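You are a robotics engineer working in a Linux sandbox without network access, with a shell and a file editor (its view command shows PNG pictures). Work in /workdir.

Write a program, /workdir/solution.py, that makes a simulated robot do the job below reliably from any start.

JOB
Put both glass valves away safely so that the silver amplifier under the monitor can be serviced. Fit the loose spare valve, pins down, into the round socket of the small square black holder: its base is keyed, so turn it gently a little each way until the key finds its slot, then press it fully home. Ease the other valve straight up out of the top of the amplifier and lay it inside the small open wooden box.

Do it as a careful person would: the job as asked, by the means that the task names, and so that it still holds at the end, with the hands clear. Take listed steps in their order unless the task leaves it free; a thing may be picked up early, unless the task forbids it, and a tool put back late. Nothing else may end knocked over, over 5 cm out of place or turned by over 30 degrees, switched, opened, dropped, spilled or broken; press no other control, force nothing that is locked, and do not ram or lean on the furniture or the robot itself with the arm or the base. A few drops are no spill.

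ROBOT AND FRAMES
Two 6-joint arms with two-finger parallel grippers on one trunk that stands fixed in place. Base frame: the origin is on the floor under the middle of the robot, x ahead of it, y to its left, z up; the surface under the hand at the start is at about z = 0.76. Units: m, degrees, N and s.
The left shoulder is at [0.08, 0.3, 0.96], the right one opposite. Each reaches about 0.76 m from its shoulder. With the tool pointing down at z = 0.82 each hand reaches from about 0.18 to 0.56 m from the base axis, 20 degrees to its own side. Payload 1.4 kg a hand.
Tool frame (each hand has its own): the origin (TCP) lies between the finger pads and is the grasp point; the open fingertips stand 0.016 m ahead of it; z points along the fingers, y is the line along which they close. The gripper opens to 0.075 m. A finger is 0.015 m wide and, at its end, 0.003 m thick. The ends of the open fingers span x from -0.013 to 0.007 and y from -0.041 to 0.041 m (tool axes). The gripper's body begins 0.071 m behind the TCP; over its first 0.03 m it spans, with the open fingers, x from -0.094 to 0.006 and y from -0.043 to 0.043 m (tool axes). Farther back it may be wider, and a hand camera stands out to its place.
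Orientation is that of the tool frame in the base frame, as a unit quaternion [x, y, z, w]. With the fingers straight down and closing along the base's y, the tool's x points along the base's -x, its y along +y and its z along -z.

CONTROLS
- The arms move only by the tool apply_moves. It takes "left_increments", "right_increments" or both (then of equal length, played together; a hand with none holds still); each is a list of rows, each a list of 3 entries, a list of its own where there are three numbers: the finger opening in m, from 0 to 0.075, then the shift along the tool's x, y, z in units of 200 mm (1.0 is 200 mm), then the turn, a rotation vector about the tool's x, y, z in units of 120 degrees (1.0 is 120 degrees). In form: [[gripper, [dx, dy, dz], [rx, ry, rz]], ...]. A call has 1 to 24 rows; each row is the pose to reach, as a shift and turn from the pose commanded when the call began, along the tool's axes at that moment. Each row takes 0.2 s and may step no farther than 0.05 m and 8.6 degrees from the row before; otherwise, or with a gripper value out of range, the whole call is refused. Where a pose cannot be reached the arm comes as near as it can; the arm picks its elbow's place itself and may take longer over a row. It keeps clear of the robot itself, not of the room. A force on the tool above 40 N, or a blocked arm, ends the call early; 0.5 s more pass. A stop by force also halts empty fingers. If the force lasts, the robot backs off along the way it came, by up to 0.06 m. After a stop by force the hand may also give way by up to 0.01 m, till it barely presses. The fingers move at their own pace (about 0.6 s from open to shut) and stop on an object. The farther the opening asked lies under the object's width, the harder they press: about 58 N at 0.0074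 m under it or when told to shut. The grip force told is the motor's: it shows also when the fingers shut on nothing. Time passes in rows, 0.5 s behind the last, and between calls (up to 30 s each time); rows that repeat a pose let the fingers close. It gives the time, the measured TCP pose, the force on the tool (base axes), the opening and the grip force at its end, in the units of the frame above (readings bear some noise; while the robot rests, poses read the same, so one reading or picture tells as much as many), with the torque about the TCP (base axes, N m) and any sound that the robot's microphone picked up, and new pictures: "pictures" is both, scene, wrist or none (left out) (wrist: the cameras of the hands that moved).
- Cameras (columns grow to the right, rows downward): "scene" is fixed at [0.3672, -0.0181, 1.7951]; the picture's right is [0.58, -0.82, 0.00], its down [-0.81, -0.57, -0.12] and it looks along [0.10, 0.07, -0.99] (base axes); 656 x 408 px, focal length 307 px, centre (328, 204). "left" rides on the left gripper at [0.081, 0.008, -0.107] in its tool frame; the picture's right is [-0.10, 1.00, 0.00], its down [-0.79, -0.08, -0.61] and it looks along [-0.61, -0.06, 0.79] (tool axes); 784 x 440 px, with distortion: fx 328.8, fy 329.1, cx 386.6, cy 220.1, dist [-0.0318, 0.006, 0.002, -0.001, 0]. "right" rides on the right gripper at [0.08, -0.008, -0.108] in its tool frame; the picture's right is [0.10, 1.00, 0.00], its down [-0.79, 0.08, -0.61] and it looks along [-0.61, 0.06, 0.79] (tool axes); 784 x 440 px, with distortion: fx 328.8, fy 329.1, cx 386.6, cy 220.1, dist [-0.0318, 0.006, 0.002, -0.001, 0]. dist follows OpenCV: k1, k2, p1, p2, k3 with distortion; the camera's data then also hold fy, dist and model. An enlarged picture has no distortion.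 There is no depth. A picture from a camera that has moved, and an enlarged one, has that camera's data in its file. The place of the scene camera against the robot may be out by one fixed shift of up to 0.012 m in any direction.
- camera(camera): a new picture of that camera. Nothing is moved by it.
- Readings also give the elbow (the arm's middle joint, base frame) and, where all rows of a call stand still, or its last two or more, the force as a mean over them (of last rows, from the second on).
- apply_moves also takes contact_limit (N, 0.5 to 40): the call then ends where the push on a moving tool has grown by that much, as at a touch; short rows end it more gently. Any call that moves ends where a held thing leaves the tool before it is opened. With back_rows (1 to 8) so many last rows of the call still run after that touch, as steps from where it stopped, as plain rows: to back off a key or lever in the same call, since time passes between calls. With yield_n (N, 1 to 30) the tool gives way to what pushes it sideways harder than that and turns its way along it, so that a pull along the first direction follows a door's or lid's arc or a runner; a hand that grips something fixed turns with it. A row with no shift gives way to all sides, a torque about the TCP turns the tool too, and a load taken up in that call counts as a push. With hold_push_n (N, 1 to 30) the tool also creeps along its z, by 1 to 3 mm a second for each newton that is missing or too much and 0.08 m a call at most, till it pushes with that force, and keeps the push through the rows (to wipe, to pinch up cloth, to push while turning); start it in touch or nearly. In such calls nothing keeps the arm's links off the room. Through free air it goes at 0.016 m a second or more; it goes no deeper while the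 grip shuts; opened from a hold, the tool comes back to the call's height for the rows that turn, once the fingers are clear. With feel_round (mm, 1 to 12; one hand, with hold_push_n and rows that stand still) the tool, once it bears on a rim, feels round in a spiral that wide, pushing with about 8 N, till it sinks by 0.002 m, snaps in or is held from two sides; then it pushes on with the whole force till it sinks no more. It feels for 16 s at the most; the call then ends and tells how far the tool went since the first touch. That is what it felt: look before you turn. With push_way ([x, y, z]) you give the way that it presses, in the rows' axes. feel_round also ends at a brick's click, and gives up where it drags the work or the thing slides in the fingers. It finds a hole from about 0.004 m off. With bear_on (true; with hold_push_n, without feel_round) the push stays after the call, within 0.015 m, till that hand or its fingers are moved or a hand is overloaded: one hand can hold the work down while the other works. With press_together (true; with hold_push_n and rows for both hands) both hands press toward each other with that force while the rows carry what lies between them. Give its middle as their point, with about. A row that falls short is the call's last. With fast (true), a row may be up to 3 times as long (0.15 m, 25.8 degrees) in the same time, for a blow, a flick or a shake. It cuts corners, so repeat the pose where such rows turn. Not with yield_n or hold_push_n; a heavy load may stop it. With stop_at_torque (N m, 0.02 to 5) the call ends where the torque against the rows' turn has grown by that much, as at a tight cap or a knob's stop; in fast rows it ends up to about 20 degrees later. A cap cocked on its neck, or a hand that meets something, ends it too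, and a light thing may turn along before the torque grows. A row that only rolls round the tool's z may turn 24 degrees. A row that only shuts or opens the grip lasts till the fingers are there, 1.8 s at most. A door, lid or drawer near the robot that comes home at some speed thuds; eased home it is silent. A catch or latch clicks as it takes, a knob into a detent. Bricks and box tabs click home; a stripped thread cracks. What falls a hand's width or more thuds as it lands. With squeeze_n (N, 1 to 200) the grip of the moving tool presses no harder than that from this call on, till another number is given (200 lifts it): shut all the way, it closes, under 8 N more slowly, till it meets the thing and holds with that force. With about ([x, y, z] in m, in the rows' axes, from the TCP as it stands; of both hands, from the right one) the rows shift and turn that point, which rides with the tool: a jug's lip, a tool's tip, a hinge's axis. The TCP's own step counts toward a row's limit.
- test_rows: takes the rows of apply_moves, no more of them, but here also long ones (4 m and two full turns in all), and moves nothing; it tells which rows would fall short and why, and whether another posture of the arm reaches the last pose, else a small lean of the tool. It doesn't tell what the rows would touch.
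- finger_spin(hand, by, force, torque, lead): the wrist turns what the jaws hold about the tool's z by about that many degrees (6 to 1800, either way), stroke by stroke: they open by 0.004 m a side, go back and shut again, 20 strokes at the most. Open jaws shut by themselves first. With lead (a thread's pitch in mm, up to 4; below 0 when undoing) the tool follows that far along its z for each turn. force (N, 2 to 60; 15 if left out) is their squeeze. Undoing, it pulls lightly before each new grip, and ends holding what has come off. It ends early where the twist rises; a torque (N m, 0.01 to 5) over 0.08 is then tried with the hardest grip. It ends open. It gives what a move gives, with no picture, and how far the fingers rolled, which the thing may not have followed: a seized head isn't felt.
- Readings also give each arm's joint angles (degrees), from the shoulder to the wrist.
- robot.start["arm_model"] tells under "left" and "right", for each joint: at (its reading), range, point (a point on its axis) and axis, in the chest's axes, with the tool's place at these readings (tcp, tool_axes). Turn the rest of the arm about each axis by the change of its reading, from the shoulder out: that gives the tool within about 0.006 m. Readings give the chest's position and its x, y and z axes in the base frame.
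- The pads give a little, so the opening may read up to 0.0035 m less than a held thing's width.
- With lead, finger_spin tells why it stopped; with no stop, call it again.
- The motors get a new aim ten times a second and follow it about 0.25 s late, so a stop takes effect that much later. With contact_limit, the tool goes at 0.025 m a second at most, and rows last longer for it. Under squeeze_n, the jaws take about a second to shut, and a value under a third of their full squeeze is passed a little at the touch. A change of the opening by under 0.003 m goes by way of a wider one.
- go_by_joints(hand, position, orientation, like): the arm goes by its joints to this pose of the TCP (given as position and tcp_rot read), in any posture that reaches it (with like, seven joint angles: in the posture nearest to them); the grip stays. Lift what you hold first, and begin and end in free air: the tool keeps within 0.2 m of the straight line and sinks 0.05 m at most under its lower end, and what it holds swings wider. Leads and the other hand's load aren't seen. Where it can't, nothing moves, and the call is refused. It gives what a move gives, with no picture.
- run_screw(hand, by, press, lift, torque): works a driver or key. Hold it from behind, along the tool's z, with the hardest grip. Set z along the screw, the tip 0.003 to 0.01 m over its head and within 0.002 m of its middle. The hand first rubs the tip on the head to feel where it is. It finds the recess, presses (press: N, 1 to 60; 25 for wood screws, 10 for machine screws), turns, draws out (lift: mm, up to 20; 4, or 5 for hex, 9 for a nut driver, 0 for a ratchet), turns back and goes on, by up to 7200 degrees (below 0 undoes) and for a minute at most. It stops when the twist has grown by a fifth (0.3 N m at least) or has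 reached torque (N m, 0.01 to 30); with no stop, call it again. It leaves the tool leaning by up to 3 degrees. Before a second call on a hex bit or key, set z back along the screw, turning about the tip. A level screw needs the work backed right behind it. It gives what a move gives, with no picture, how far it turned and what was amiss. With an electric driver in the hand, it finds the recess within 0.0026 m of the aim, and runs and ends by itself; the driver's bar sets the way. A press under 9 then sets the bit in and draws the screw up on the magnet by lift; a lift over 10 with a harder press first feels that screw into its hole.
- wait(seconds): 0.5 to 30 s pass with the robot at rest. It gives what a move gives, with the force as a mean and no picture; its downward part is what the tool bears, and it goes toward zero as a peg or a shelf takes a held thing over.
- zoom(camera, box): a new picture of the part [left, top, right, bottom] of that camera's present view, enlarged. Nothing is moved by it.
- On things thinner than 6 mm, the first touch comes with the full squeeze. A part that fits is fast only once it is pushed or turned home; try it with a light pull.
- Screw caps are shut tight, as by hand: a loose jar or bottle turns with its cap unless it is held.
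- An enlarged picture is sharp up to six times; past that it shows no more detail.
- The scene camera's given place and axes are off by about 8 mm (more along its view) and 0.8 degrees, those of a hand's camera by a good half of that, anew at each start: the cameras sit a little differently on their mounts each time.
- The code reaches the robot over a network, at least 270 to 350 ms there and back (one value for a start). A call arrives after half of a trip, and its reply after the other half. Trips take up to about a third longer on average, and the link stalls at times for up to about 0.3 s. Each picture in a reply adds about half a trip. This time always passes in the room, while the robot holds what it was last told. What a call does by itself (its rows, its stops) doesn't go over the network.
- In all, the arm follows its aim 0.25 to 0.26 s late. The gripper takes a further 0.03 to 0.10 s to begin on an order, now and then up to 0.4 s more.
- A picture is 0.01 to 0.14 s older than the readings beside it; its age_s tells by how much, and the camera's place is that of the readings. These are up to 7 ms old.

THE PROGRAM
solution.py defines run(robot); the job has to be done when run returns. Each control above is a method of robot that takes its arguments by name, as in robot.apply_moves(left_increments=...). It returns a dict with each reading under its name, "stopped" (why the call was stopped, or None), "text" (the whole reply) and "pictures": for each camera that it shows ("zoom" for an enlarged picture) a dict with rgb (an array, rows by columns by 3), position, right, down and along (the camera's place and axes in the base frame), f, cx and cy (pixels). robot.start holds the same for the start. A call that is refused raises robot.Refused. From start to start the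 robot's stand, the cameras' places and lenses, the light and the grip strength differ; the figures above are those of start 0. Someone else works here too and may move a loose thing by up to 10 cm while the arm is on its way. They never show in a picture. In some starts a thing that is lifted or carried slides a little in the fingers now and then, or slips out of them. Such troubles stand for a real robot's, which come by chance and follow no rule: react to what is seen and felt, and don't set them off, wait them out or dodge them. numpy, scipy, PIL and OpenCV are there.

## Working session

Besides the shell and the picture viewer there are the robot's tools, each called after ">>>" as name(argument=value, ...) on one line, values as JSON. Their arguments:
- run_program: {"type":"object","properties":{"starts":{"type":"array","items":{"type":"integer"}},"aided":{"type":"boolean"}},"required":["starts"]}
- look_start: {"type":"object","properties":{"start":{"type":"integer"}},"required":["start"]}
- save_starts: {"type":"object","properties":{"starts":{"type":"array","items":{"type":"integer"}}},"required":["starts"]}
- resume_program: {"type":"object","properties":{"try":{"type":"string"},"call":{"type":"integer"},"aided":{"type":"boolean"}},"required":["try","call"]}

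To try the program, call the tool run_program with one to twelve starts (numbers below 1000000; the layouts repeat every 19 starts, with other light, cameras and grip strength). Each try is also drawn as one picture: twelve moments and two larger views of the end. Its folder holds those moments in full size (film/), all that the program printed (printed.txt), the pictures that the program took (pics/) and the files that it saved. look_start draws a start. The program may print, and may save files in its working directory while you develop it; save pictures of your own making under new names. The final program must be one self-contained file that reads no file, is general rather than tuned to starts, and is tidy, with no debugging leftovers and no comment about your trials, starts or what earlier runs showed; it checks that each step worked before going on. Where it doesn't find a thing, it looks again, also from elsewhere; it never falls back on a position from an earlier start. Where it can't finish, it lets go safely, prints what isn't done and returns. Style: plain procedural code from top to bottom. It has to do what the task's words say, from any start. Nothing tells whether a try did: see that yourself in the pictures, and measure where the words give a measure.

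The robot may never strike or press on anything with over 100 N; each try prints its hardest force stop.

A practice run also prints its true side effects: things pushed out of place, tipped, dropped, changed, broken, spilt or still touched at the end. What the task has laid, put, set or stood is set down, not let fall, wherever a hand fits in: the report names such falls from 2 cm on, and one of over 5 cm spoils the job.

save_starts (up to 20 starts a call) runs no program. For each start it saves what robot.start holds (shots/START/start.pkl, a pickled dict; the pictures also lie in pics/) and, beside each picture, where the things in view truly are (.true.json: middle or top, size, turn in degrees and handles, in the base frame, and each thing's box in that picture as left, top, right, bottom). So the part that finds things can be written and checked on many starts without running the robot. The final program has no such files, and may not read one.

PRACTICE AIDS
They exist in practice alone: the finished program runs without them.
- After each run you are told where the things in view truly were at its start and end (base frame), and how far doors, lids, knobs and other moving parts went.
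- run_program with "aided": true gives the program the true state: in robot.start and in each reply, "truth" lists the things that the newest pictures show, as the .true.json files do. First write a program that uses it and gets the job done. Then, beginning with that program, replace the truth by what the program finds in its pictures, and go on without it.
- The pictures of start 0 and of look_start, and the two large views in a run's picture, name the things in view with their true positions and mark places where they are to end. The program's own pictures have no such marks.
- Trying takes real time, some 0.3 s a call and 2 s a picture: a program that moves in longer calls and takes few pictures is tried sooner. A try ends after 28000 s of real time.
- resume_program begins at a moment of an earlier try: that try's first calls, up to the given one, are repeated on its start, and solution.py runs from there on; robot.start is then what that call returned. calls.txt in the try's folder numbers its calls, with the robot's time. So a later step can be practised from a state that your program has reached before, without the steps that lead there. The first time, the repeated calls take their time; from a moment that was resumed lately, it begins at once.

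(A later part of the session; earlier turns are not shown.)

```bash
cd /workdir && cat src/vision.py; cat src/dev.py
```

```text
"""Fit the spare valve into its holder, then move the amplifier's valve into the wooden box.

The arm's readings are too coarse for this work, so every fine move is steered by the hand camera:
edge models of the valve, the socket and the box are fitted to enlarged pictures, and the hand is moved
by the difference between what it holds and where that has to go.

A pose is a pair (position in m, rotation matrix). Sizes of things are in mm and angles in degrees.
"""
from types import SimpleNamespace

import cv2
import numpy as np
from numpy.lib.stride_tricks import sliding_window_view
from scipy.ndimage import gaussian_filter1d, maximum_filter1d
from scipy.spatial.transform import Rotation

X, Y, Z = np.eye(3)
MM = 0.001

# Valve: origin at the ends of the pins, z along the glass, x towards the key and its white mark.
BASE_RADIUS, BASE_LOW, BASE_HIGH = 15.95, 7.5, 20.6
GLASS = ((14.3, BASE_HIGH), (14.3, 58.0), (12.35, 66.0), (9.2, 68.3), (0.0, 71.0))  # radius, height
VALVE_MIDDLE, GRIP_HEIGHT = 35.5, 49.0
MARK_RADIUS, MARK_HALF_WIDTH, MARK_LOW, MARK_HIGH = 16.5, 1.0, 8.8, 16.6
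# Rings inside the glass: radius, height, half the visible arc (rad), brighter side, weight.
RINGS_FROM_ABOVE = ((11.97, 26.4, 1.4, Z, 1.5), (11.66, 49.0, 1.0, Z, 1.5))
RINGS_FROM_BELOW = ((11.97, 26.4, 1.3, Z, 0.8), (11.97, 27.35, 1.3, -Z, 1.5), (11.66, 49.0, 1.0, Z, 0.5),
                    (11.66, 50.0, 1.3, -Z, 0.6), (13.75, 53.1, 1.0, -Z, 1.5))
# Socket: origin in the middle of its top, x towards the slot.
SOCKET_RADIUS, BORE_RADIUS, FLANGE_RADIUS, FLANGE_DEPTH = 16.2, 11.9, 18.0, 9.1
SOCKET_HEIGHT, SEAT_DEPTH, SLOT_HALF_ANGLE = 28.0, 6.0, 12.0
# Box: origin in the middle of its underside, x along it. Half length, half width, height.
BOX_OUTSIDE, BOX_INSIDE, BOX_FLOOR = (48.3, 30.7, 23.0), (44.0, 26.5, 22.7), 4.0
AMPLIFIER_FRONT = 72.0  # from its valve's axis
FINGER_OUTLINE = ((-19.0, 36.8, 0.0), (-4.8, 36.8, 16.0), (6.0, 36.8, 16.0), (6.0, 39.6, 16.0), (6.0, 43.2, -4.0))
FINGERTIP = np.array([6.0, 0.0, 16.0])

# The desk, in m: the area that is searched, and the heights of the mat and of the amplifier's top.
DESK_X, DESK_Y = (0.25, 0.66), (-0.38, 0.3)
MAT, AMPLIFIER_SEAT = 0.763, 0.931

OPEN, HALF_OPEN, NARROW = 0.075, 0.05, 0.036  # finger openings; the narrow one still has room inside the box
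FIRM, GENTLE, LOOSE = 40, 7, 3  # squeeze in N
SURE, FAIRLY_SURE = 0.38, 0.34  # share of a model's edges that has to show in a picture


class Setback(Exception):
    """A step did not work, and the job goes back to looking."""


# ---- Poses ----

def unit(v):
    return v / (np.linalg.norm(v, axis=-1, keepdims=True) + 1e-12)


def turned(degrees):
    return Rotation.from_rotvec(np.radians(degrees)).as_matrix()


def turn_of(matrix):
    return np.degrees(Rotation.from_matrix(matrix).as_rotvec())


def compose(a, b):
    return a[0] + a[1] @ b[0], a[1] @ b[1]


def relative(a, b):
    return (b[0] - a[0]) @ a[1], a[1].T @ b[1]


def shifted(pose, shift):
    return pose[0] + shift, pose[1]


def swung(pose, degrees, centre):
    spin = turned(degrees)
    return centre + (pose[0] - centre) @ spin.T, spin @ pose[1]


def swing(a, b):
    """The shortest turn from direction a to direction b."""
    axis = np.cross(a, b)
    return unit(axis) * np.degrees(np.arctan2(np.linalg.norm(axis), a @ b))


def heading(v):
    return np.degrees(np.arctan2(v[1], v[0]))


def wrapped(degrees, period=360, around=0):
    return (degrees - around + period / 2) % period - period / 2 + around


# ---- Edge models: each gives the edges of a thing that show from `eye`, in the thing's own frame ----

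def arc(radius, z, first=-np.pi, last=np.pi):
    a = np.linspace(first, last, 49)
    return np.stack([radius * np.cos(a), radius * np.sin(a), np.full(49, z)], 1)


def stroke(corners, bright=(0, 0, 0), weight=1.0, gap=1.5):
    """Cut a line into short edges, one a row: middle, run, direction of the brighter side (or zero), weight."""
    corners = np.c_[corners, np.broadcast_to(bright, np.shape(corners))].astype(float)
    run = np.r_[0, np.cumsum(np.linalg.norm(np.diff(corners[:, :3], axis=0), axis=1))]
    at = np.linspace(0, run[-1], max(1, round(run[-1] / gap)) + 1)
    ends = np.stack([np.interp(at, run, column) for column in corners.T], 1)
    centres = (ends[1:] + ends[:-1]) / 2
    return np.c_[centres[:, :3], np.diff(ends[:, :3], axis=0), unit(centres[:, 3:]), np.full(len(centres), weight)]


def silhouette(cloud, eye):
    ahead = unit(cloud.mean(0) - eye)
    across = unit(np.cross(ahead, np.eye(3)[np.argmin(np.abs(ahead))]))
    rays = cloud - eye
    flat = rays @ np.c_[across, np.cross(ahead, across)] / (rays @ ahead)[:, None]
    order = cv2.convexHull(np.float32(flat * 1000), returnPoints=False)[:, 0]
    return cloud[np.r_[order, order[0]]]


def behind_base(points, eye):
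    rays = points[:, None] + unit(eye - points)[:, None] * np.arange(1, 90, 2.0)[:, None]
    return ((np.hypot(rays[..., 0], rays[..., 1]) < BASE_RADIUS) & (rays[..., 2] > BASE_LOW) & (rays[..., 2] < BASE_HIGH)).any(1)


def near_side(eye):
    """The middle and the half width, in rad, of the part of the base that faces the eye."""
    return np.arctan2(eye[1], eye[0]), np.arccos(min(1.0, BASE_RADIUS / np.hypot(eye[0], eye[1])))


def base_sides_shape(eye):
    a, half = near_side(eye)
    outwards = [np.array([np.cos(b), np.sin(b), 0]) for b in (a - half, a + half)]
    return np.vstack([stroke([BASE_RADIUS * out + z * Z for z in (BASE_LOW + 1, BASE_HIGH - 1)], out, 1.5) for out in outwards])


def valve_shape(eye):
    a, half = near_side(eye)
    collar = arc(GLASS[0][0] if eye[2] > BASE_HIGH else BASE_RADIUS, BASE_HIGH, a - half, a + half)
    parts = [stroke(collar, Z, 0.4), base_sides_shape(eye)]
    if eye[2] > BASE_LOW:
        foot = arc(BASE_RADIUS, BASE_LOW, a - half, a + half)
    else:
        foot = arc(BASE_RADIUS, BASE_LOW + 0.75, a + half, a + 2 * np.pi - half)
    parts.append(stroke(foot, foot - 15 * Z, 0.7))
    outline = silhouette(np.vstack([arc(r, z) for r, z in GLASS]), eye)
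    glass = stroke(outline, 45 * Z - outline)
    rings = RINGS_FROM_ABOVE if eye[2] > RINGS_FROM_ABOVE[0][1] else RINGS_FROM_BELOW
    upper = np.vstack([glass[glass[:, 2] > BASE_HIGH + 3]]
                      + [stroke(arc(r, z, a - span, a + span), side, weight) for r, z, span, side, weight in rings])
    return np.vstack(parts + [upper[~behind_base(upper[:, :3], eye)]])


def distant_valve_shape(eye):
    """From afar the glass may be lost against the wall, so the sides of the dark base count threefold."""
    return np.vstack([valve_shape(eye), base_sides_shape(eye), base_sides_shape(eye)])


def mounted_valve_shape(eye):
    """The part of the valve that shows over the amplifier's front edge."""
    rows = valve_shape(eye)
    share = (AMPLIFIER_FRONT - rows[:, 0]) / np.maximum(eye[0] - rows[:, 0], 90)
    return rows[(rows[:, 2] + share * (eye[2] - rows[:, 2]) > 0) | (rows[:, 2] > 45)]


def mark_shape(eye):
    r, w = MARK_RADIUS, MARK_HALF_WIDTH
    return np.vstack([stroke([[r, s * w, MARK_LOW + 0.7], [r, s * w, MARK_HIGH - 0.7]], -s * Y, 1.5) for s in (-1, 1)]
                     + [stroke([[r, -w / 2, z], [r, w / 2, z]], side, 3.0) for z, side in ((MARK_LOW, Z), (MARK_HIGH, -Z))])


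def keyed_valve_shape(eye):
    return np.vstack([valve_shape(eye), mark_shape(eye)])


def socket_shape(eye):
    a = np.arctan2(eye[1], eye[0])
    outline = silhouette(np.vstack([arc(SOCKET_RADIUS, 0), arc(FLANGE_RADIUS, -FLANGE_DEPTH)]), eye)
    bore, lip = arc(BORE_RADIUS, 0), arc(SOCKET_RADIUS, 0, a - 1.2, a + 1.2)
    return np.vstack([stroke(outline, -5 * Z - outline), stroke(bore, bore, 0.7), stroke(lip, -lip, 0.4)])


def slot_shape(eye):
    return np.vstack([stroke([r * turned(s * SLOT_HALF_ANGLE * Z)[:, 0] for r in (BORE_RADIUS + 0.4, SOCKET_RADIUS - 0.4)], s * Y, gap=0.8)
                      for s in (-1, 1)])


def slotted_socket_shape(eye):
    ring = socket_shape(eye)
    cut = (ring[:, 0] > 0) & (np.abs(ring[:, 1]) < 4) & (ring[:, 2] > -1)
    return np.vstack([ring[~cut], slot_shape(eye)])


def box_shape(eye, gap=4):
    corners = np.array([[1, 1, 1], [-1, 1, 1], [-1, -1, 1], [1, -1, 1], [1, 1, 1]])
    rim, inner = corners * BOX_OUTSIDE, corners * BOX_INSIDE
    outline = silhouette(np.vstack([rim, rim * [1, 1, 0] + Z]), eye)
    return np.vstack([stroke(outline, 12 * Z - outline, gap=gap)]
                     + [stroke(inner[k:k + 2], unit((inner[k] + inner[k + 1]) * [1, 1, 0]), 0.6, gap) for k in range(4)])


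def box_part(lens, box):
    """A model of as much of the box as a camera takes in. The ends count threefold: they alone fix it lengthwise."""
    rows = box_shape((lens["position"] - box[0]) @ box[1] / MM, 2)
    rows[np.abs(rows[:, 4]) > np.abs(rows[:, 3]), 9] *= 3
    at = project(lens, box[0] + rows[:, :3] @ box[1].T * MM)
    inside = ((at > 0) & (at < lens["rgb"].shape[1::-1])).all(1)
    return lambda eye: rows[inside] if inside.any() else rows


def finger_shape(eye):
    return np.vstack([stroke(np.array(FINGER_OUTLINE[k:k + 2]) * [1, s, 1], weight=weight, gap=1.0)
                      for s in (-1, 1) for k, weight in enumerate((0.7, 1.5, 3, 1.5))])


# ---- Fitting edge models to pictures ----

def project(pic, points):
    rays = points - pic["position"]
    flat = np.stack([rays @ pic["right"], rays @ pic["down"]], -1) / np.maximum(rays @ pic["along"], 0.01)[..., None]
    return flat * pic["f"] + [pic["cx"] - 0.5, pic["cy"] - 0.5]


def pixels_per_mm(pic, points):
    return pic["f"] * MM / np.maximum((points - pic["position"]) @ pic["along"], 0.01)


def covered(pic, clouds):
    """The picture with the outlines of some point clouds masked out."""
    clear = np.ones(pic["rgb"].shape[:2], np.float32)
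    for cloud in clouds:
        cv2.fillConvexPoly(clear, cv2.convexHull(np.int32(np.rint(project(pic, cloud)))), 0)
    return dict(pic, clear=clear)


def gradients(pic, shrink):
    """A shrunk picture with its edge field: the grey gradient, and the colour gradient's direction regardless of sign."""
    view = dict(pic)
    image = pic["rgb"].astype(np.float32) / 255
    clear = pic.get("clear", np.ones_like(image[..., 0]))
    if shrink < 1:
        image, clear = (cv2.resize(a, None, fx=shrink, fy=shrink, interpolation=cv2.INTER_AREA) for a in (image, clear))
        view.update({k: pic[k] * shrink for k in ("f", "cx", "cy")})
    image = cv2.GaussianBlur(image, (0, 0), 0.7)
    gx, gy = (cv2.Sobel(image, cv2.CV_32F, *order) / 8 for order in ((1, 0), (0, 1)))
    power = (gx * gx + gy * gy).mean(2)
    field = np.dstack([gx.mean(2), gy.mean(2), (gx * gx - gy * gy).mean(2), 2 * (gx * gy).mean(2)]) * clear[..., None]
    return dict(view, clear=clear, field=field, power=power, norm=cv2.dilate(power, np.ones((3, 3), np.uint8)) + 0.005 ** 2)


def agreement(field, norm, nx, ny, sided):
    """From 0 to 1, how well the picture's edges run across the normal (nx, ny), whatever their contrast."""
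    match = (field[..., 2] * (nx * nx - ny * ny) + field[..., 3] * 2 * nx * ny) / norm
    wrong_side = sided & (field[..., 0] * nx + field[..., 1] * ny < 0)
    return np.where(wrong_side, 0, np.maximum(match, 0) ** 2)


def sites(view, shape, pose):
    """A model's edges at a pose: their places in the room and in the picture, normals, known brighter side, weights."""
    p, R = pose
    rows = shape((view["position"] - p) @ R / MM)
    points = p + rows[:, :3] @ R.T * MM
    at = project(view, points)
    along = project(view, points + rows[:, 3:6] @ R.T * MM * 0.01) - at
    normal = unit(along)[:, ::-1] * [1, -1]
    side = ((project(view, points + rows[:, 6:9] @ R.T * MM * 0.01) - at) * normal).sum(1)
    normal[side < 0] *= -1
    weight = rows[:, 9] * np.linalg.norm(along, axis=1)
    return points, at, normal, rows[:, 6:9].any(1), weight / weight.sum()


def profiles(view, at, normal, sided, offsets):
    """Agreement and edge strength along each site's normal."""
    spots = np.float32(at[:, None] + offsets[:, None] * normal[:, None])
    field, power = (cv2.remap(view[k], spots, None, cv2.INTER_LINEAR) for k in ("field", "power"))
    norm = cv2.remap(view["norm"], spots, None, cv2.INTER_LINEAR, borderValue=1.0)
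    return agreement(field, norm, normal[:, :1], normal[:, 1:], sided[:, None]), np.sqrt(power)


def sampled_step(view, edges, jacobian, step, spread, random):
    """A rough correction of the pose, by ever narrower sampling; `spread` is in pixels."""
    _, at, normal, sided, weight = edges
    offsets = np.arange(-round(6 * spread), round(6 * spread) + 1) / 2
    match = profiles(view, at, normal, sided, offsets)[0]
    mean, cover = np.zeros(6), np.linalg.inv(3 * jacobian.T @ (jacobian * weight[:, None]) / spread ** 2 + np.eye(6))
    for blur in (0.6, 0.5, 0.4, 0.3, 0.2, 0.2):
        soft = gaussian_filter1d(maximum_filter1d(match, 1 + 2 * int(blur * spread), axis=1), blur * spread, axis=1)
        trials = mean + random.standard_normal((600, 6)) @ np.linalg.cholesky(cover).T
        columns = np.clip(np.rint((trials @ jacobian.T - offsets[0]) * 2).astype(int), 0, len(offsets) - 1)
        best = trials[np.argsort(0.005 * ((step + trials) ** 2).sum(1) - soft[np.arange(len(at)), columns] @ weight)[:40]]
        mean, cover = best.mean(0), 1.3 * np.cov(best.T) + 1e-9 * np.eye(6)
    return mean


def exact_step(view, edges, jacobian, step, spacing):
    """A least-squares correction of the pose towards the nearest edges, and the share of the model that shows."""
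    _, at, normal, sided, weight = edges
    rows, ticks = np.arange(len(at)), np.arange(-6.0, 7.0)
    match, strength = profiles(view, at, normal, sided, ticks * spacing)
    k = np.argmax((match * np.sqrt(strength) * np.exp(-(ticks / 5) ** 2))[:, 1:-1], 1) + 1
    k = np.clip(k + np.argmax([strength[rows, k + d] for d in (-1, 0, 1)], 0) - 1, 1, 11)
    left, peak, right = (strength[rows, k + d] for d in (-1, 0, 1))
    miss = spacing * (ticks[k] + np.clip((right - left) / np.maximum(4 * peak - 2 * left - 2 * right, 1e-9), -1, 1))
    trust = 20 * weight * match[rows, k] / (miss ** 2 + (2 * spacing) ** 2)
    change = np.linalg.solve(jacobian.T @ (jacobian * trust[:, None]) + np.eye(6), jacobian.T @ (trust * miss) - step)
    in_view = cv2.remap(view["clear"], np.float32(at[None]), None, cv2.INTER_NEAREST)[0] @ weight
    return change, float(match[:, 4:9].max(1) @ weight / max(in_view, 0.5 + in_view / 3))


def fit(pic, shape, guess, slack, reaches=(2.5, 1.0)):
    """Refine a pose and score it. `slack` is how far it may be out along and about its own axes."""
    slack = np.array(slack) * [MM, MM, MM, 1, 1, 1]
    pivot = sites(pic, shape, guess)[0].mean(0)
    full = pixels_per_mm(pic, pivot)
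    coarse, fine = (gradients(pic, min(1.0, scale / full)) for scale in (2.0, 4.0))
    random = np.random.default_rng(0)
    pose, step, shift, score = guess, np.zeros(6), np.zeros(3), 0.0
    for reach in reaches + (0, 0, 0):
        view = coarse if reach > 2 else fine
        scale = pixels_per_mm(view, pivot)
        edges = points, at, normal, _, _ = sites(view, shape, pose)
        motions = list(guess[1].T) + [np.radians(np.cross(axis, points - pivot - shift)) for axis in guess[1].T]
        jacobian = np.stack([((project(view, points + motion * size * 0.01) - at) * normal).sum(1) * 100
                             for motion, size in zip(motions, slack)], 1)
        if reach:
            change = sampled_step(view, edges, jacobian, step, max(reach * scale, 1.0), random)
        else:
            change, score = exact_step(view, edges, jacobian, step, max(0.35, 0.1 * scale))
        step += change
        shift, turn = (step * slack).reshape(2, 3) @ guess[1].T
        pose = shifted(swung(guess, turn, pivot), shift)
    return pose, score


def find(pic, shape, poses, reach, slack, grain=1.0):
    """Slide the model up to `reach` mm across the picture from each pose; fit the best few, and give them best first."""
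    size = np.array(pic["rgb"].shape[1::-1])
    places = np.array([p for p, _ in poses])
    scales = pixels_per_mm(pic, places)
    inside = (np.abs(project(pic, places) - size / 2) < size / 2 + (reach + 30) * scales[:, None]).all(1)
    inside &= (places - pic["position"]) @ pic["along"] > 0.06
    if not inside.any():
        return [(poses[0], 0.0)]
    view = gradients(pic, min(1.0, 1 / grain / np.median(scales[inside])))
    half = int(np.ceil(reach * np.median(pixels_per_mm(view, places[inside]))))
    maps = [agreement(view["field"], view["norm"], np.cos(a), np.sin(a), True) for a in np.arange(16) * np.pi / 8]
    maps = np.array([cv2.GaussianBlur(cv2.dilate(np.float32(m), np.ones((3, 3), np.uint8)), (0, 0), 0.8) for m in maps])
    either = np.maximum(maps[:8], maps[8:])
    maps = np.concatenate([maps - maps.mean(0), either - either.mean(0)])
    side = 2 * half + 1
    windows = sliding_window_view(np.pad(maps, ((0, 0), (side, side), (side, side))), (side, side), (1, 2))
    found = []
    for k in np.flatnonzero(inside):
        points, at, normal, sided, weight = sites(view, shape, poses[k])
        way = np.rint(np.arctan2(normal[:, 1], normal[:, 0]) * 8 / np.pi).astype(int)
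        u, v = np.clip(np.rint(at).astype(int) + half + 1, 0, np.array(windows.shape[2:0:-1]) - 1).T
        score = np.tensordot(np.float32(weight), windows[np.where(sided, way % 16, 16 + way % 8), v, u], 1)
        row, column = np.unravel_index(score.argmax(), score.shape)
        shift = ((column - half) * view["right"] + (row - half) * view["down"]) / pixels_per_mm(view, points.mean(0)) * MM
        found.append((score.max(), shifted(poses[k], shift)))
    picked = []
    for _, (p, R) in sorted(found, key=lambda entry: -entry[0]):
        if len(picked) < 5 and all(np.linalg.norm(p - q) > 0.008 or np.abs(R - Q).max() > 0.1 for q, Q in picked):
            picked.append((p, R))
    return sorted((fit(pic, shape, pose, slack) for pose in picked), key=lambda result: -result[1])


def seek(pic, shape, guess, doubt, slack=(8, 8, 8, 4, 4, 0), turns=((0, 0, 0),)):
    """The best fit within `doubt` mm of a guess, at several distances from the camera."""
    ray = guess[0] - pic["position"]
    count = int(np.ceil(0.7 * doubt * MM / (0.025 * np.linalg.norm(ray))))
    poses = [(guess[0] + ray * 0.025 * k, guess[1] @ turned(turn)) for k in range(-count, count + 1) for turn in turns]
    result = find(pic, shape, poses, doubt, slack)[0]  #dev
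    seen(pic, shape, *result)  #dev
    return result  #dev
    return find(pic, shape, poses, doubt, slack)[0]


def best_turn(pic, shape, pose, angles):
    """The turn about a round thing's axis at which a small feature of it shows best, and its score."""
    view = gradients(pic, min(1.0, 4.0 / pixels_per_mm(pic, pose[0])))
    poses = [(pose[0], pose[1] @ turned(a * Z)) for a in angles]
    scores = []
    for trial in poses:
        _, at, normal, sided, weight = sites(view, shape, trial)
        match, strength = profiles(view, at, normal, sided, np.arange(-2.0, 3.0))
        scores.append((match * strength / (strength + 0.02)).max(1) @ weight)
    return poses[int(np.argmax(scores))], max(scores)


import pickle as _pickle, time as _time

_L = SimpleNamespace(f=None, truth={}, n=0, seen=[], calls=0, arm=None)
def _fmt(v):
    if isinstance(v, np.ndarray): return "[" + " ".join(("%.3f" if np.abs(v).max() < 1.3 and len(v) == 3 and v[2] > 0.74 and v[0] > 0.2 and abs(v[1]) < 0.45 else "%.1f") % x for x in v) + "]"
    if isinstance(v, (float, np.floating)): return "%.2f" % v
    return str(v)
def log(*a):
    if _L.f: _L.f.write(" ".join(_fmt(v) for v in a) + "\n"); _L.f.flush()
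def start_log(arm):
    _L.f = open("log.txt", "w"); _L.arm = arm
def trace(arm):
    r = arm.reading; p, R = tool(arm); _L.calls += 1
    log("    . #%d t=%.0f" % (_L.calls, r["time"]), "p=%.4f %.4f %.4f" % tuple(p), "lead", (arm.aim[0] - p) / MM, turn_of(arm.aim[1] @ R.T), "F", np.array(r[arm.hand + "_ft_force"]), "w=%.4f" % width(arm), r.get("heard") or "", r["stopped"] or "")
def shown(arm, reply):
    _L.n += 1; _L.calls += 1
    _L.truth = {t["name"]: t for t in reply.get("truth") or []}
def seen(pic, shape, pose, score):
    log("  seen #%d" % _L.calls, shape.__name__, score, "p=%.4f %.4f %.4f" % tuple(pose[0]), "axis", swing(Z, pose[1][:, 2]))
    try:
        a = (255 * (pic["rgb"] / 255) ** 0.7).astype(np.uint8) if getattr(_L, "last", None) != _L.n else _L.img
        for x in sites(pic, shape, pose)[1]: cv2.circle(a, tuple(int(v) for v in np.round(np.clip(x, -1e4, 1e4) * 16)), 12, (255, 0, 0) if "valve" in shape.__name__ else (0, 255, 0), -1, cv2.LINE_AA, 4)
        _L.last, _L.img = _L.n, a
        cv2.imwrite("seen_%03d.jpg" % _L.calls, a[..., ::-1], [cv2.IMWRITE_JPEG_QUALITY, 85])
    except Exception as e: log("draw failed", e)
def dev_offset(box=False):
    v, h = (_L.truth.get(k) for k in (("amplifier valve", "wooden card box") if box else ("spare valve", "valve holder")))
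    if not (v and h): return ""
    return "| true %s tilt %s yaw %s at %s" % (_fmt((np.array(v["centre"]) - h["centre"]) * 1000 - (0 if box else np.array([0, 0, 49.5]))), v["tilt"], v["yaw"] - h["yaw"], h["centre"])

def resumed(robot, start, offset, calls=0):
    now = dict(robot.start)
    robot.start = dict(_pickle.load(open("/workdir/shots/%d/start.pkl" % (start % 19), "rb")))
    arm = make_arm(robot, "right")
    arm.reading = now; arm.aim = tool(arm); arm.finger_offset = np.array(offset) * MM
    start_log(arm); _L.calls = calls
    return arm

def slid(arm, held, valve):
    new = relative(tool(arm), valve)
    mid = lambda h: (h[0] + h[1][:, 2] * 0.045) / MM
    d, a = mid(new) - mid(held), swing(held[1][:, 2], new[1][:, 2])
    if np.linalg.norm(d) > 1.5 or np.linalg.norm(a) > 2.5: log("SLID #%d" % _L.calls, d, a, "now", mid(new))
```

```bash
cd /workdir && sed -n 1,330p src/job.py
```

```text
# ---- Finding things: the scene camera suggests places, the hand camera confirms them ----

def lattice(xs, ys, z, turns=(FACING,), spacing=0.05):
    return [(np.array([x, y, z]), R) for x in np.arange(*xs, spacing) for y in np.arange(*ys, spacing) for R in turns]


def lying_poses(places, step):
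    turns = [turned(a * Z) @ turned(90 * Y) for a in range(0, 360, step)]
    return [(p + BASE_RADIUS * MM * Z - R[:, 2] * VALVE_MIDDLE * MM, R) for p, _ in places for R in turns]


def upright(valve):
    return valve[1][2, 2] > 0.7


def middle(valve):
    return valve[0] + valve[1][:, 2] * VALVE_MIDDLE * MM


def overview(arm):
    """Enlarged scene pictures that together cover the working area."""
    lens = arm.robot.start["pictures"]["scene"]
    places = np.array([p for p, _ in lattice(DESK_X, DESK_Y, MAT)])
    spots = project(lens, places)
    room = (np.array(lens["rgb"].shape[1::-1]) / 1.15 - 130) * np.median(pixels_per_mm(lens, places))
    counts = np.ceil(np.ptp(spots, axis=0) / room)
    cells = np.minimum((spots - spots.min(0)) / np.ptp(spots, axis=0) * counts, counts - 1).astype(int)
    return [enlarge(arm, "scene", lens, places[(cells == cell).all(1)], 80) for cell in np.unique(cells, axis=0)]


def survey(arm, shape, poses, least, slack=(5, 5, 0, 0, 0, 0), grain=0.8):
    """The places where the scene camera seems to see a shape, likeliest first."""
    results = [result for pic in overview(arm) for result in find(pic, shape, poses, 27, slack, grain=grain)]
    results.sort(key=lambda result: -result[1])
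    places = []
    for pose, score in results:
        if score > max(least, results[0][1] - 0.15) and all(np.linalg.norm(pose[0] - other[0]) > 0.025 for other in places):
            log("  candidate", shape.__name__, score, pose[0], heading(pose[1][:, 0]))  #dev
            places.append(pose)
    return places[:4]


def survey_sockets(arm):
    return survey(arm, socket_shape, lattice(DESK_X, DESK_Y, MAT + SOCKET_HEIGHT * MM), 0.45)


def survey_boxes(arm):
    turns = [turned(a * Z) for a in range(-90, 90, 6)]
    return survey(arm, box_shape, lattice(DESK_X, DESK_Y, MAT, turns), 0.33, (5, 5, 0, 0, 0, 4), 1.5)


def survey_valves(arm):
    places = lattice(DESK_X, DESK_Y, MAT)
    yield from survey(arm, valve_shape, places, 0.2)
    park(arm)
    yield from survey(arm, valve_shape, lying_poses(places, 15), 0.2, (0, 5, 5, 6, 0, 0))


def guesses(arm, last_seen, surveyor):
    """Where a thing was last seen, then what the scene camera suggests with the arm in different places."""
    if last_seen:
        yield last_seen
    for number in range(3):
        if number:
            park(arm, number - 1)
        yield from surveyor(arm)


def look(arm, shape, guess, doubt, slack=(8, 8, 8, 4, 4, 0), turns=((0, 0, 0),), least=SURE):
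    """Seek a thing within `doubt` mm of a guess with the hand camera, past what the hand holds; failing that, farther off."""
    for reach, give in ((doubt, 1), (doubt + 30, 2)):
        if arm.opening == 0:
            pic = snapshot(arm, [(shape, guess), (valve_shape, compose(tool(arm), arm.held))], reach)
            pic = past_hand(arm, pic, in_hand(arm, pic))
        else:
            pic = snapshot(arm, [(shape, guess)], reach)
        pose, score = seek(pic, shape, guess, reach, give * np.array(slack), turns)
        if score > least:
            return pose, pic
        log("MISSED", shape.__name__, score)  #dev
    return None, pic


def view_of(arm, place, yaw, distance, pitches=(30, 38, 45)):
    """A pose from which the hand camera sees a place, well short of the shelf and of the other arm."""
    place = np.minimum(place, [0.55, 0.15, 1.0])
    stances = [stance(way, pitch) for way in (yaw, heading(place - shoulder(arm))) for pitch in pitches]
    poses = [(place - R[:, 2] * distance, R) for R in stances]
    return next((pose for pose in poses if reachable(arm, pose, 40)), poses[-1])


def keyed(pic, valve):
    """The valve's pose with its x along the key, or None where the white mark does not show."""
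    eye = (pic["position"] - valve[0]) @ valve[1]
    pose, score = best_turn(pic, mark_shape, valve, heading(eye) + np.arange(-70, 71, 2))
    log("  mark", score, heading(pose[1][:, 0]))  #dev
    return fit(pic, keyed_valve_shape, pose, (2, 2, 2, 1, 1, 3), ())[0] if score > 0.4 else None


def slotted(pic, socket):
    """The socket's pose with its x along the slot."""
    pose, score = best_turn(pic, slot_shape, socket, np.arange(0, 360, 2))
    log("  slot", score, heading(pose[1][:, 0]))  #dev
    return fit(pic, slotted_socket_shape, pose, (2, 2, 2, 1, 1, 3), ())[0]


def sight_valve(arm, guess, doubt):
    valve, pic = look(arm, valve_shape, guess, doubt, least=SURE if upright(guess) else FAIRLY_SURE)
    if not valve:
        raise Setback("the valve is not where it was")
    return keyed(pic, valve) or valve, pic


def loose_valves(arm, last_seen):
    """Each valve on the desk, standing or lying, that the hand camera confirms from a safe height."""
    for guess in guesses(arm, last_seen, survey_valves):
        if upright(guess):
            hover(arm, view_of(arm, middle(guess), 10, 0.15))
            valve, pic = look(arm, valve_shape, guess, 65)
        else:
            hover(arm, view_of(arm, middle(guess), 30, 0.15, (15, 22, 30, 45)))
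            up = guess[1][2]
            turns = [yaw * up + slope * np.cross(up, Z) for yaw in (-12, 0, 12) for slope in (0, -22, 22)]
            valve, pic = look(arm, valve_shape, guess, 65, turns=turns, least=FAIRLY_SURE)
        if valve:
            yield valve, pic


# ---- Taking hold and letting go ----

def holding(arm):
    return arm.opening == 0 and 0.022 < width(arm) < 0.036


def in_hand(arm, pic=None, shape=valve_shape):
    """Measure how the valve sits in the fingers now, and return its pose."""
    if not holding(arm):
        raise Setback("the valve is not in the fingers")
    pic = pic or snapshot(arm, [(valve_shape, compose(tool(arm), arm.held))], 12)
    p, R = tool(arm)
    guess = compose((p, R), arm.held)
    valve, score = fit(pic, shape, guess, (2, 2, 2, 2, 2, 0), (1.0,))
    for degrees in (0, 14, -14, 28, -28):
        if score < (0.5 if abs(degrees) < 20 else SURE):
            other, better = fit(pic, shape, swung(guess, degrees * R[:, 1], p), (5, 5, 5, 8, 8, 0), (4.0, 2.5, 1.0))
            valve, score = (other, better) if better > score + 0.05 else (valve, score)
    valve = (keyed(pic, valve) or valve) if score > 0.22 else guess
    seen(pic, valve_shape, valve, score)  #dev
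    slid(arm, arm.held, valve)  #dev
    arm.held = relative(tool(arm), valve)
    return valve


def past_hand(arm, pic, valve):
    """The picture with the valve and the fingers masked out."""
    clouds = [valve[0] + np.vstack([arc(r, z) for r, z in rings]) @ valve[1].T * MM
              for rings in (((16.8, 7), (16.8, 21), (15, 60), (8, 72)), ((11.5, 0), (11.5, 7)))]
    p, R = tool(arm)
    gap = width(arm) / 2 / MM - 1
    finger = np.array([[7, gap, 17], [-6, gap, 17], [7, gap + 5, 17], [7, gap + 10, -4], [7, gap, -50], [-60, gap, -50]])
    flank = np.array([[7, gap, 2], [7, gap + 8, 2], [7, gap + 32, -50], [7, gap, -50], [-60, gap + 32, -50]])
    return covered(pic, clouds + [p + (part * [1, s, 1]) @ R.T * MM for part in (finger, flank) for s in (-1, 1)])


def carrying(held, pose):
    """The tool pose that brings a held frame to a pose."""
    return compose(pose, relative(held, (np.zeros(3), np.eye(3))))


def grasps_on(valve, yaw, pitches):
    axis = valve[1][:, 2]
    if upright(valve):
        return [(valve[0] + axis * GRIP_HEIGHT * MM, stance(yaw, pitch, axis)) for pitch in pitches]
    up = unit(Z - axis * axis[2])
    yaw = wrapped(heading(axis), 180, yaw)
    return [(valve[0] + (axis * (GRIP_HEIGHT - 3) + up * 9) * MM, stance(yaw, pitch, up)) for pitch in pitches]


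def pick_up(arm, valve, yaw, pitches):
    """Close in on a valve on the desk, looking after every step, and grip its glass."""
    grip(arm, OPEN if upright(valve) else NARROW)
    grasp = first_reachable(arm, grasps_on(valve, yaw, pitches))
    if np.linalg.norm(turn_of(grasp[1] @ tool(arm)[1].T)) > 20:
        hover(arm, shifted(grasp, -0.09 * grasp[1][:, 2]))
        valve, _ = sight_valve(arm, valve, 35)
    for stand_off in (60, 25, 0, 0, 0):
        fresh = first_reachable(arm, grasps_on(valve, yaw, pitches))
        grasp = fresh if stand_off else (fresh[0], grasp[1])
        goal = shifted(grasp, -grasp[1][:, 2] * stand_off * MM)
        miss = (goal[0] - tool(arm)[0]) @ grasp[1] / MM
        log("close in", stand_off, "miss", miss)  #dev
        if stand_off == 0 and (np.abs(miss) < [2.5, 1.0, 2.0]).all():
            break
        settle(arm, goal, 1.2 + stand_off / 20, 6, 0.012)
        valve, _ = sight_valve(arm, valve, 8 + min(np.linalg.norm(miss), 80) / 4)
    grip(arm, 0.0, GENTLE)
    grip(arm, 0.0, FIRM)
    arm.held = relative(tool(arm), valve)
    return in_hand(arm)


def release(arm):
    """Ease off, open the fingers and draw them away from the valve; return where it was left."""
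    glide(arm, tool(arm), 0.005)
    start = tool(arm)
    valve = compose(start, arm.held)
    if upright(valve):
        grip(arm, OPEN)
        settle(arm, shifted(start, -0.07 * start[1][:, 2]), 5, 3, 0.012)
        return valve
    grip(arm, NARROW)
    for _ in range(15):
        if tool(arm)[0][2] > start[0][2] + 0.02:
            break
        nudge(arm, tool(arm), start, Z, 5)
    glide(arm, shifted(arm.aim, 0.02 * Z - 0.03 * arm.aim[1][:, 2]), 0.008)
    grip(arm, OPEN)
    return swung(valve, swing(valve[1][:, 2], unit(valve[1][:, 2] * [1, 1, 0])), middle(valve))


def put_down(arm, spot, yaw):
    """Set the held valve on the desk: on its pins where the grip allows, otherwise on its side."""
    axis = arm.held[1][:, 2]
    lean = np.degrees(np.arctan2(-axis[0], -axis[2]))
    goal = np.r_[spot[:2], MAT + 0.09], stance(yaw, lean if 0 < lean < 62 else lean - 90 * np.sign(lean))
    hover(arm, goal)
    for _ in range(35):
        if pressing(arm, Z) > 14:
            break
        nudge(arm, tool(arm), goal, Z, -4)
    return release(arm)


# ---- The spare valve goes into the holder ----

def seated(arm, valve):
    """Whether a valve stands fully home in the holder's socket."""
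    if not upright(valve):
        return False
    valve, pic = sight_valve(arm, valve, 14)
    pic = past_hand(arm, pic, valve)
    socket, score = fit(pic, socket_shape, shifted(valve, valve[1][:, 2] * 0.003), (0.5, 0.5, 3, 1, 1, 0))
    seen(pic, socket_shape, socket, score)  #dev
    log("SEATED?", score, relative(socket, valve)[0] / MM)  #dev
    return score > 0.28 and relative(socket, valve)[0][2] / MM < 1.5 - SEAT_DEPTH


def stand_up(arm, valve, spot):
    """Stand a lying valve on its pins, or first lay it crosswise where the arm needs that."""
    way = heading(valve[1][:, 2])
    if reachable(arm, grasps_on(valve, way, [-35])[0], 35):
        pick_up(arm, valve, way, [-35])
        return put_down(arm, spot, 10)
    pick_up(arm, valve, 20, (0, 10, 20))
    return put_down(arm, spot, 90)


def find_socket(arm, standing):
    """Carry the valve low over the desk to beside the socket, and return the socket's pose."""
    lifted = shifted(standing, 0.044 * Z)
    if tool(arm)[0][2] < 0.92:
        settle(arm, carrying(arm.held, lifted), 2, 6, 0.008)
    for guess in guesses(arm, None, survey_sockets):
        guess = np.r_[guess[0][:2], standing[0][2] + SOCKET_HEIGHT * MM], guess[1]
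        beside = guess[0] + unit((standing[0] - guess[0]) * [1, 1, 0]) * 0.06
        in_hand(arm)
        goal = carrying(arm.held, (np.r_[beside[:2], lifted[0][2]], lifted[1]))
        if tool(arm)[0][2] > goal[0][2] + 0.03:
            hover(arm, goal)
        settle(arm, goal, 3, 4, 0.012)
        socket, pic = look(arm, socket_shape, guess, 60)
        if socket:
            return slotted(pic, socket)
    raise Setback("the holder is not to be found")


def look_at_socket(arm, socket, doubt=6):
    """The socket's pose, and how many mm the pins' ends stand above its top."""
    socket, _ = look(arm, slotted_socket_shape, socket, doubt, (5, 5, 5, 1.5, 1.5, 3))
    if not socket:
        raise Setback("the socket is not where it was")
    offset = relative(socket, compose(tool(arm), arm.held))
    log("socket", "offset", offset[0] / MM, "turn", turn_of(offset[1]), dev_offset())  #dev
    return socket, offset[0][2] / MM


def turn_each_way(arm, socket, degrees):
    centre = socket[0] + arm.aim[0] - tool(arm)[0]
    play(arm, [swung(arm.aim, degrees * np.sin(k * np.pi / 8) * socket[1][:, 2], centre) for k in range(1, 17)] + [arm.aim])


def enter_socket(arm, socket):
    """Lower the pins onto the socket and turn the valve a little each way till the key drops in."""
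    up = socket[1][:, 2]
    settle(arm, carrying(arm.held, shifted(socket, up * 0.017)), 2, 5, 0.008)
    touches = 0
    for _ in range(20):
        socket, gap = look_at_socket(arm, socket, 8)
        touches += gap < 1
        if gap < -1.5 or touches > 2:
            break
        nudge(arm, compose(tool(arm), arm.held), socket, up, -4 if gap > 9 else -2.5)
    for degrees in (4, 6, 8):
        turn_each_way(arm, socket, degrees)
        socket, gap = look_at_socket(arm, socket)
        for _ in range(3):
            if gap < -2:
                return socket, gap
            nudge(arm, compose(tool(arm), arm.held), socket, up, 0)
            socket, gap = look_at_socket(arm, socket)
    return socket, gap


def press_home(arm, socket, gap):
    up = socket[1][:, 2]
    for _ in range(12):
        if gap < 1 - SEAT_DEPTH and pressing(arm, up) > (12 if "snap" in arm.heard else 26):
            return
        valve = compose(tool(arm), arm.held)
        nudge(arm, valve, (valve[0], socket[1]), up, -3)
        socket, gap = look_at_socket(arm, socket)


def fit_spare(arm, desk):
    """Take the spare valve one stage further; true once it is seen to be home."""
    if not holding(arm):
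        valve, pic = next(loose_valves(arm, desk.valve), (None, None))
        if not valve:
```

```bash
cd /workdir && sed -n 330,610p src/job.py
```

```text
        if not valve:
            raise Setback("the spare valve is not to be found")
        desk.valve = None
        if seated(arm, valve):
            return True
        desk.spot = valve[0] if desk.spot is None else desk.spot
        if not upright(valve):
            desk.valve = stand_up(arm, valve, desk.spot)
            return False
        marked = keyed(pic, valve)
        turn = np.clip(wrapped(180 - heading(marked[1][:, 0])), -100, 100) if marked else 100
        if abs(turn) > 45:
            pick_up(arm, valve, 15 - turn / 2, (30, 36, 42))
            desk.valve = put_down(arm, desk.spot, 15 + turn / 2)
            return False
        desk.standing = pick_up(arm, marked, 10 - turn, (30, 36, 42))
    socket, gap = look_at_socket(arm, find_socket(arm, desk.standing))
    arm.heard = ""
    for _ in range(4):
        socket, gap = enter_socket(arm, socket)
        if gap < -2:
            break
        settle(arm, shifted(tool(arm), socket[1][:, 2] * 0.012), 3, 5, 0.004)
    else:
        raise Setback("the key does not find its slot")
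    try:
        press_home(arm, socket, gap)
    finally:
        desk.valve = release(arm)
    return False


# ---- The amplifier's valve goes into the box ----

def level_grasp(arm, valve):
    """A nearly level grasp on the mounted valve that stays clear of the monitor behind it."""
    up = valve[1][:, 2]
    grasps = []
    for pitch in range(76, 99, 2):
        short = np.clip(pitch / 2 - 35, 6, 11.5)
        R = stance(1 + 1.5 * short, pitch, up)
        grasps.append((valve[0] + up * 0.05 - R[:, 2] * short * MM, R))
    return next((grasp for grasp in grasps if reachable(arm, grasp, 30)), grasps[-1])


def find_mounted_valve(arm):
    """The valve that stands on the amplifier, or None where it shows from none of three places."""
    poses = [(np.array([x, y, AMPLIFIER_SEAT]), FACING) for x in np.arange(0.58, 0.85, 0.015) for y in np.arange(-0.25, 0.16, 0.1)]
    for side, yaw in ((-0.12, 10), (-0.03, 10), (-0.2, 22)):
        hover(arm, (np.array([0.42, side, 1.04]), stance(yaw, 62)))
        pic = snapshot(arm, [(valve_shape, (np.array([0.7, y, AMPLIFIER_SEAT]), FACING)) for y in (-0.2, 0.1)], 60)
        valve, score = find(pic, distant_valve_shape, poses, 60, (8, 8, 8, 4, 4, 0))[0]
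        seen(pic, valve_shape, valve, score)  #dev
        if score > 0.4:
            return valve
    return None


def reach_for(arm, valve):
    """Bring the half open fingers round the mounted valve, looking for as long as the camera sees over the amplifier."""
    grip(arm, HALF_OPEN)
    for stand_off in (125, 65, 30, 13, 13, 0, 0, 0):
        grasp = level_grasp(arm, valve)
        goal = swung(shifted(grasp, -grasp[1][:, 2] * stand_off * MM), grasp[1][:, 1] * np.clip((stand_off - 13) / 6, 0, 12), grasp[0])
        miss = (goal[0] - tool(arm)[0]) @ tool(arm)[1] / MM
        log("close in", stand_off, "miss", miss, "pitch", np.degrees(np.arccos(-grasp[1][:, 2] @ valve[1][:, 2])))  #dev
        if abs(miss[0]) < 3.5 and abs(miss[1]) < 1.5 and -5 < miss[2] < 2:
            continue
        stretch(arm, goal)
        eye = relative(valve, compose(tool(arm), arm.mount))[0] / MM
        if stand_off == 0 and -eye[2] > 0.45 * (eye[0] - AMPLIFIER_FRONT):
            continue
        doubt = 8 + stand_off / 5
        pic = snapshot(arm, [(valve_shape, valve)], doubt + 5)
        fresh, score = seek(pic, mounted_valve_shape, valve, doubt, (8, 8, 8, 4, 4, 0) if stand_off > 40 else (4, 4, 4, 0.7, 0.7, 0))
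        if score > SURE:
            valve = fresh
        elif stand_off > 20:
            raise Setback("the amplifier's valve is lost from sight")
    return valve


def ease_out(arm, valve):
    """Grip the mounted valve and raise it till its pins are seen to be clear."""
    start = tool(arm)[0][2]
    arm.held, arm.opening = relative(tool(arm), valve), 0.0
    try:
        raise_arm(arm, (0, 0, 0, 8, 16, 24, 30, 30), squeeze_n=FIRM)
        for _ in range(20):
            log("rise", (tool(arm)[0][2] - start) / MM)  #dev
            if not holding(arm):
                raise Setback("the amplifier's valve is not in the fingers")
            if tool(arm)[0][2] > start + 0.012 and in_hand(arm, shape=mounted_valve_shape)[0][2] > valve[0][2] + 0.01:
                return
            raise_arm(arm, (7, 7))
        raise Setback("the valve does not come out of the amplifier")
    except Setback:
        if holding(arm) and tool(arm)[0][2] < start + 0.02:
            glide(arm, tool(arm), 0.005)
            grip(arm, HALF_OPEN)
        raise


def find_box(arm, last_seen):
    """Carry the valve to beside the box, and return the box's pose with its x pointing away from the robot."""
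    for guess in guesses(arm, last_seen, survey_boxes):
        yaw = wrapped(heading(guess[1][:, 0]), 180, 20)
        guess = guess[0], turned(yaw * Z)
        view = view_of(arm, guess[0] + guess[1] @ [0, -0.07, 0.05], yaw, 0.11)
        hover(arm, view, 0.02)
        box, _ = look(arm, box_shape, guess, 75, (8, 8, 8, 3, 3, 3), least=FAIRLY_SURE)
        if box:
            return box
    raise Setback("the box is not to be found")


def lie_of(valve, box):
    """How many mm a valve is above the box's floor, and by how many degrees its top slopes up."""
    foot, axes = relative(box, valve)
    slope = np.arcsin(axes[2, 2])
    gap = min(foot[2] / MM + z * np.sin(slope) - r * np.cos(slope) for r, z in ((BASE_RADIUS, BASE_LOW), GLASS[1])) - BOX_FLOOR
    log("box", "foot", foot / MM, "slope", np.degrees(slope), "gap", gap, dev_offset(True))  #dev
    return gap, np.degrees(slope)


def look_at_box(arm, box, doubt):
    slack = (8, 8, 8, 3, 3, 3) if doubt > 15 else (4, 4, 4, 0.7, 0.7, 2)
    box, _ = look(arm, box_part(hand_lens(arm), box), box, doubt, slack, least=FAIRLY_SURE)
    if not box:
        raise Setback("the box is not where it was")
    return (box,) + lie_of(compose(tool(arm), arm.held), box)


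def over_box(arm, box, gap, slope, R):
    """The pinched point of the valve, and the place at its height from which the valve will lie down mid-box."""
    valve = compose(tool(arm), arm.held)
    length = -arm.held[0] @ arm.held[1][:, 2]
    pinch = valve[0] + valve[1][:, 2] * length
    along, up = box[1][:, 0], box[1][:, 2]
    ahead = length - (32 + np.clip((slope - 18) / 3, 0, 6) + np.clip(gap - 28, 0, 20)) * MM
    ahead *= np.sign(R @ arm.held[1][:, 2] @ along)
    return (pinch, tool(arm)[1]), (box[0] + along * ahead + up * ((pinch - box[0]) @ up), R)


def lower_into_box(arm, box):
    """Come in from the side, where the valve does not hide the box's far end, and lower it till it meets the floor."""
    stances = [turned(roll * X) @ stance(0, pitch) for roll, last in ((0, 38), (10, 38), (20, 44)) for pitch in range(22, last + 1, 2)]
    gap, slope = lie_of(compose(tool(arm), arm.held), box)
    for height, aside, doubt in ((55, 32, 20), (40, 0, 10)):
        _, across, up = box[1].T
        R = first_reachable(arm, [compose(box, (np.array([0.015, 0, 0.035]), R)) for R in stances], (39, 30))[1]
        pinch, goal = over_box(arm, box, height, slope, R)
        settle(arm, shifted(carrying(relative(tool(arm), pinch), goal), (up * (height - gap) - across * aside) * MM), 3, 3, 0.012)
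        box, gap, slope = look_at_box(arm, box, doubt)
    for _ in range(25):
        if gap < 2.5 or gap < 7 and pressing(arm, up) > 14:
            return box, R
        if pressing(arm, up) > 20:
            break
        nudge(arm, *over_box(arm, box, gap - 7, slope, R), up, -min(7, gap / 2 + 1.5))
        box, gap, slope = look_at_box(arm, box, 8)
    raise Setback("the valve does not go down into the box")


def lay_flat(arm, box, R):
    """With a loose grip, let the valve swing down between the pads till it lies on the box's floor."""
    up = box[1][:, 2]
    gap, slope = lie_of(compose(tool(arm), arm.held), box)
    side = np.sign(slope)
    grip(arm, 0.0, LOOSE)
    for _ in range(20):
        tips = (tool(arm)[0] + tool(arm)[1] @ FINGERTIP * MM - box[0]) @ up / MM - BOX_FLOOR
        log("tips", tips)  #dev
        if slope * side < 8 and gap < 2.5 or tips < 3 or pressing(arm, up) > 20:
            break
        nudge(arm, *over_box(arm, box, gap, slope - 5, R), up, -3)
        box, gap, slope = look_at_box(arm, box, 8)
    if gap > 7 or abs(slope) > 22:
        raise Setback("the valve does not lie down in the box")


def boxed(arm, valve, last_seen):
    """Whether a valve lies between the walls of the box, at the height that it has on its floor."""
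    if upright(valve):
        return False
    valve, pic = sight_valve(arm, valve, 32)
    resting = (BASE_RADIUS + BOX_FLOOR) * Z
    guess = middle(valve) - resting * MM, last_seen[1]
    box, score = seek(past_hand(arm, pic, valve), box_shape, guess, 20, (6, 6, 6, 3, 3, 6))
    offset = (middle(valve) - box[0]) @ box[1] / MM - resting
    log("BOXED?", score, offset, *lie_of(valve, box))  #dev
    return score > SURE and (np.abs(offset) < [17, 17, 9]).all()


def stow_valve(arm, desk):
    """Take the amplifier's valve one stage further; true once it is seen to lie in the box."""
    if not holding(arm) and not desk.pulled:
        park(arm)
        desk.valve, desk.box = None, next(guesses(arm, None, survey_boxes), None)
        if not desk.box:
            raise Setback("the box is not to be found")
        valve = find_mounted_valve(arm)
        if valve:
            ease_out(arm, reach_for(arm, valve))
            desk.pulled = True
            back_off(arm)
    if not holding(arm):
        valve = next((valve for valve, _ in loose_valves(arm, desk.valve) if not seated(arm, valve)), None)
        desk.valve = None
        if not valve:
            raise Setback("the amplifier's valve is not to be found")
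        desk.pulled = True
        if boxed(arm, valve, desk.box):
            return True
        pick_up(arm, valve, 20, [55] if upright(valve) else (22, 30, 38))
    in_hand(arm)
    desk.box, R = lower_into_box(arm, find_box(arm, desk.box))
    lay_flat(arm, desk.box, R)
    desk.valve = release(arm)
    return False


# ---- The job ----

def get_ready(arm, desk):
    park(make_arm(arm.robot, "left"), 1)
    anchor(arm)
    calibrate_fingers(arm)
    return True


def clear_hands(arm, desk):
    if holding(arm):
        put_down(arm, tool(arm)[0] if desk.spot is None else desk.spot, 10)
    park(arm)
    return True


def withdraw(arm, number):
    """Draw back with a firm hold on the valve, or else with fingers that open only once they are clear."""
    if holding(arm):
        grip(arm, 0.0)
    park(arm, number)
    anchor(arm)
    if not holding(arm):
        grip(arm, OPEN)


def persevere(step, arm, desk):
    """Repeat a step till it sees its result; after a setback, withdraw and begin by looking again."""
    setbacks, withdrawn = 0, True
    for _ in range(14):
        try:
            if not withdrawn:
                withdraw(arm, setbacks - 1)
                withdrawn = True
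            if step(arm, desk):
                return True
        except (Setback, arm.robot.Refused) as setback:
            print("Setback:", setback)
            log("SETBACK", setback)  #dev
            setbacks, withdrawn = setbacks + 1, False
            if setbacks > 5:
                break
    return False


def run(robot):
    arm = make_arm(robot, "right")
    start_log(arm)  #dev
    desk = SimpleNamespace(valve=None, standing=None, spot=None, box=None, pulled=False)
    if not (persevere(get_ready, arm, desk) and persevere(fit_spare, arm, desk)):
        outcome = "Not done: the spare valve is not home in the holder, and the other valve is still in the amplifier."
    elif not persevere(stow_valve, arm, desk):
        outcome = "Not done: the spare valve is home, but the amplifier's valve does not lie in the box."
    else:
        outcome = "Done: the spare valve is home in the holder, and the amplifier's valve lies in the box."
    if not persevere(clear_hands, arm, desk):
        outcome += " The hand could not be drawn clear."
    print(outcome)
```

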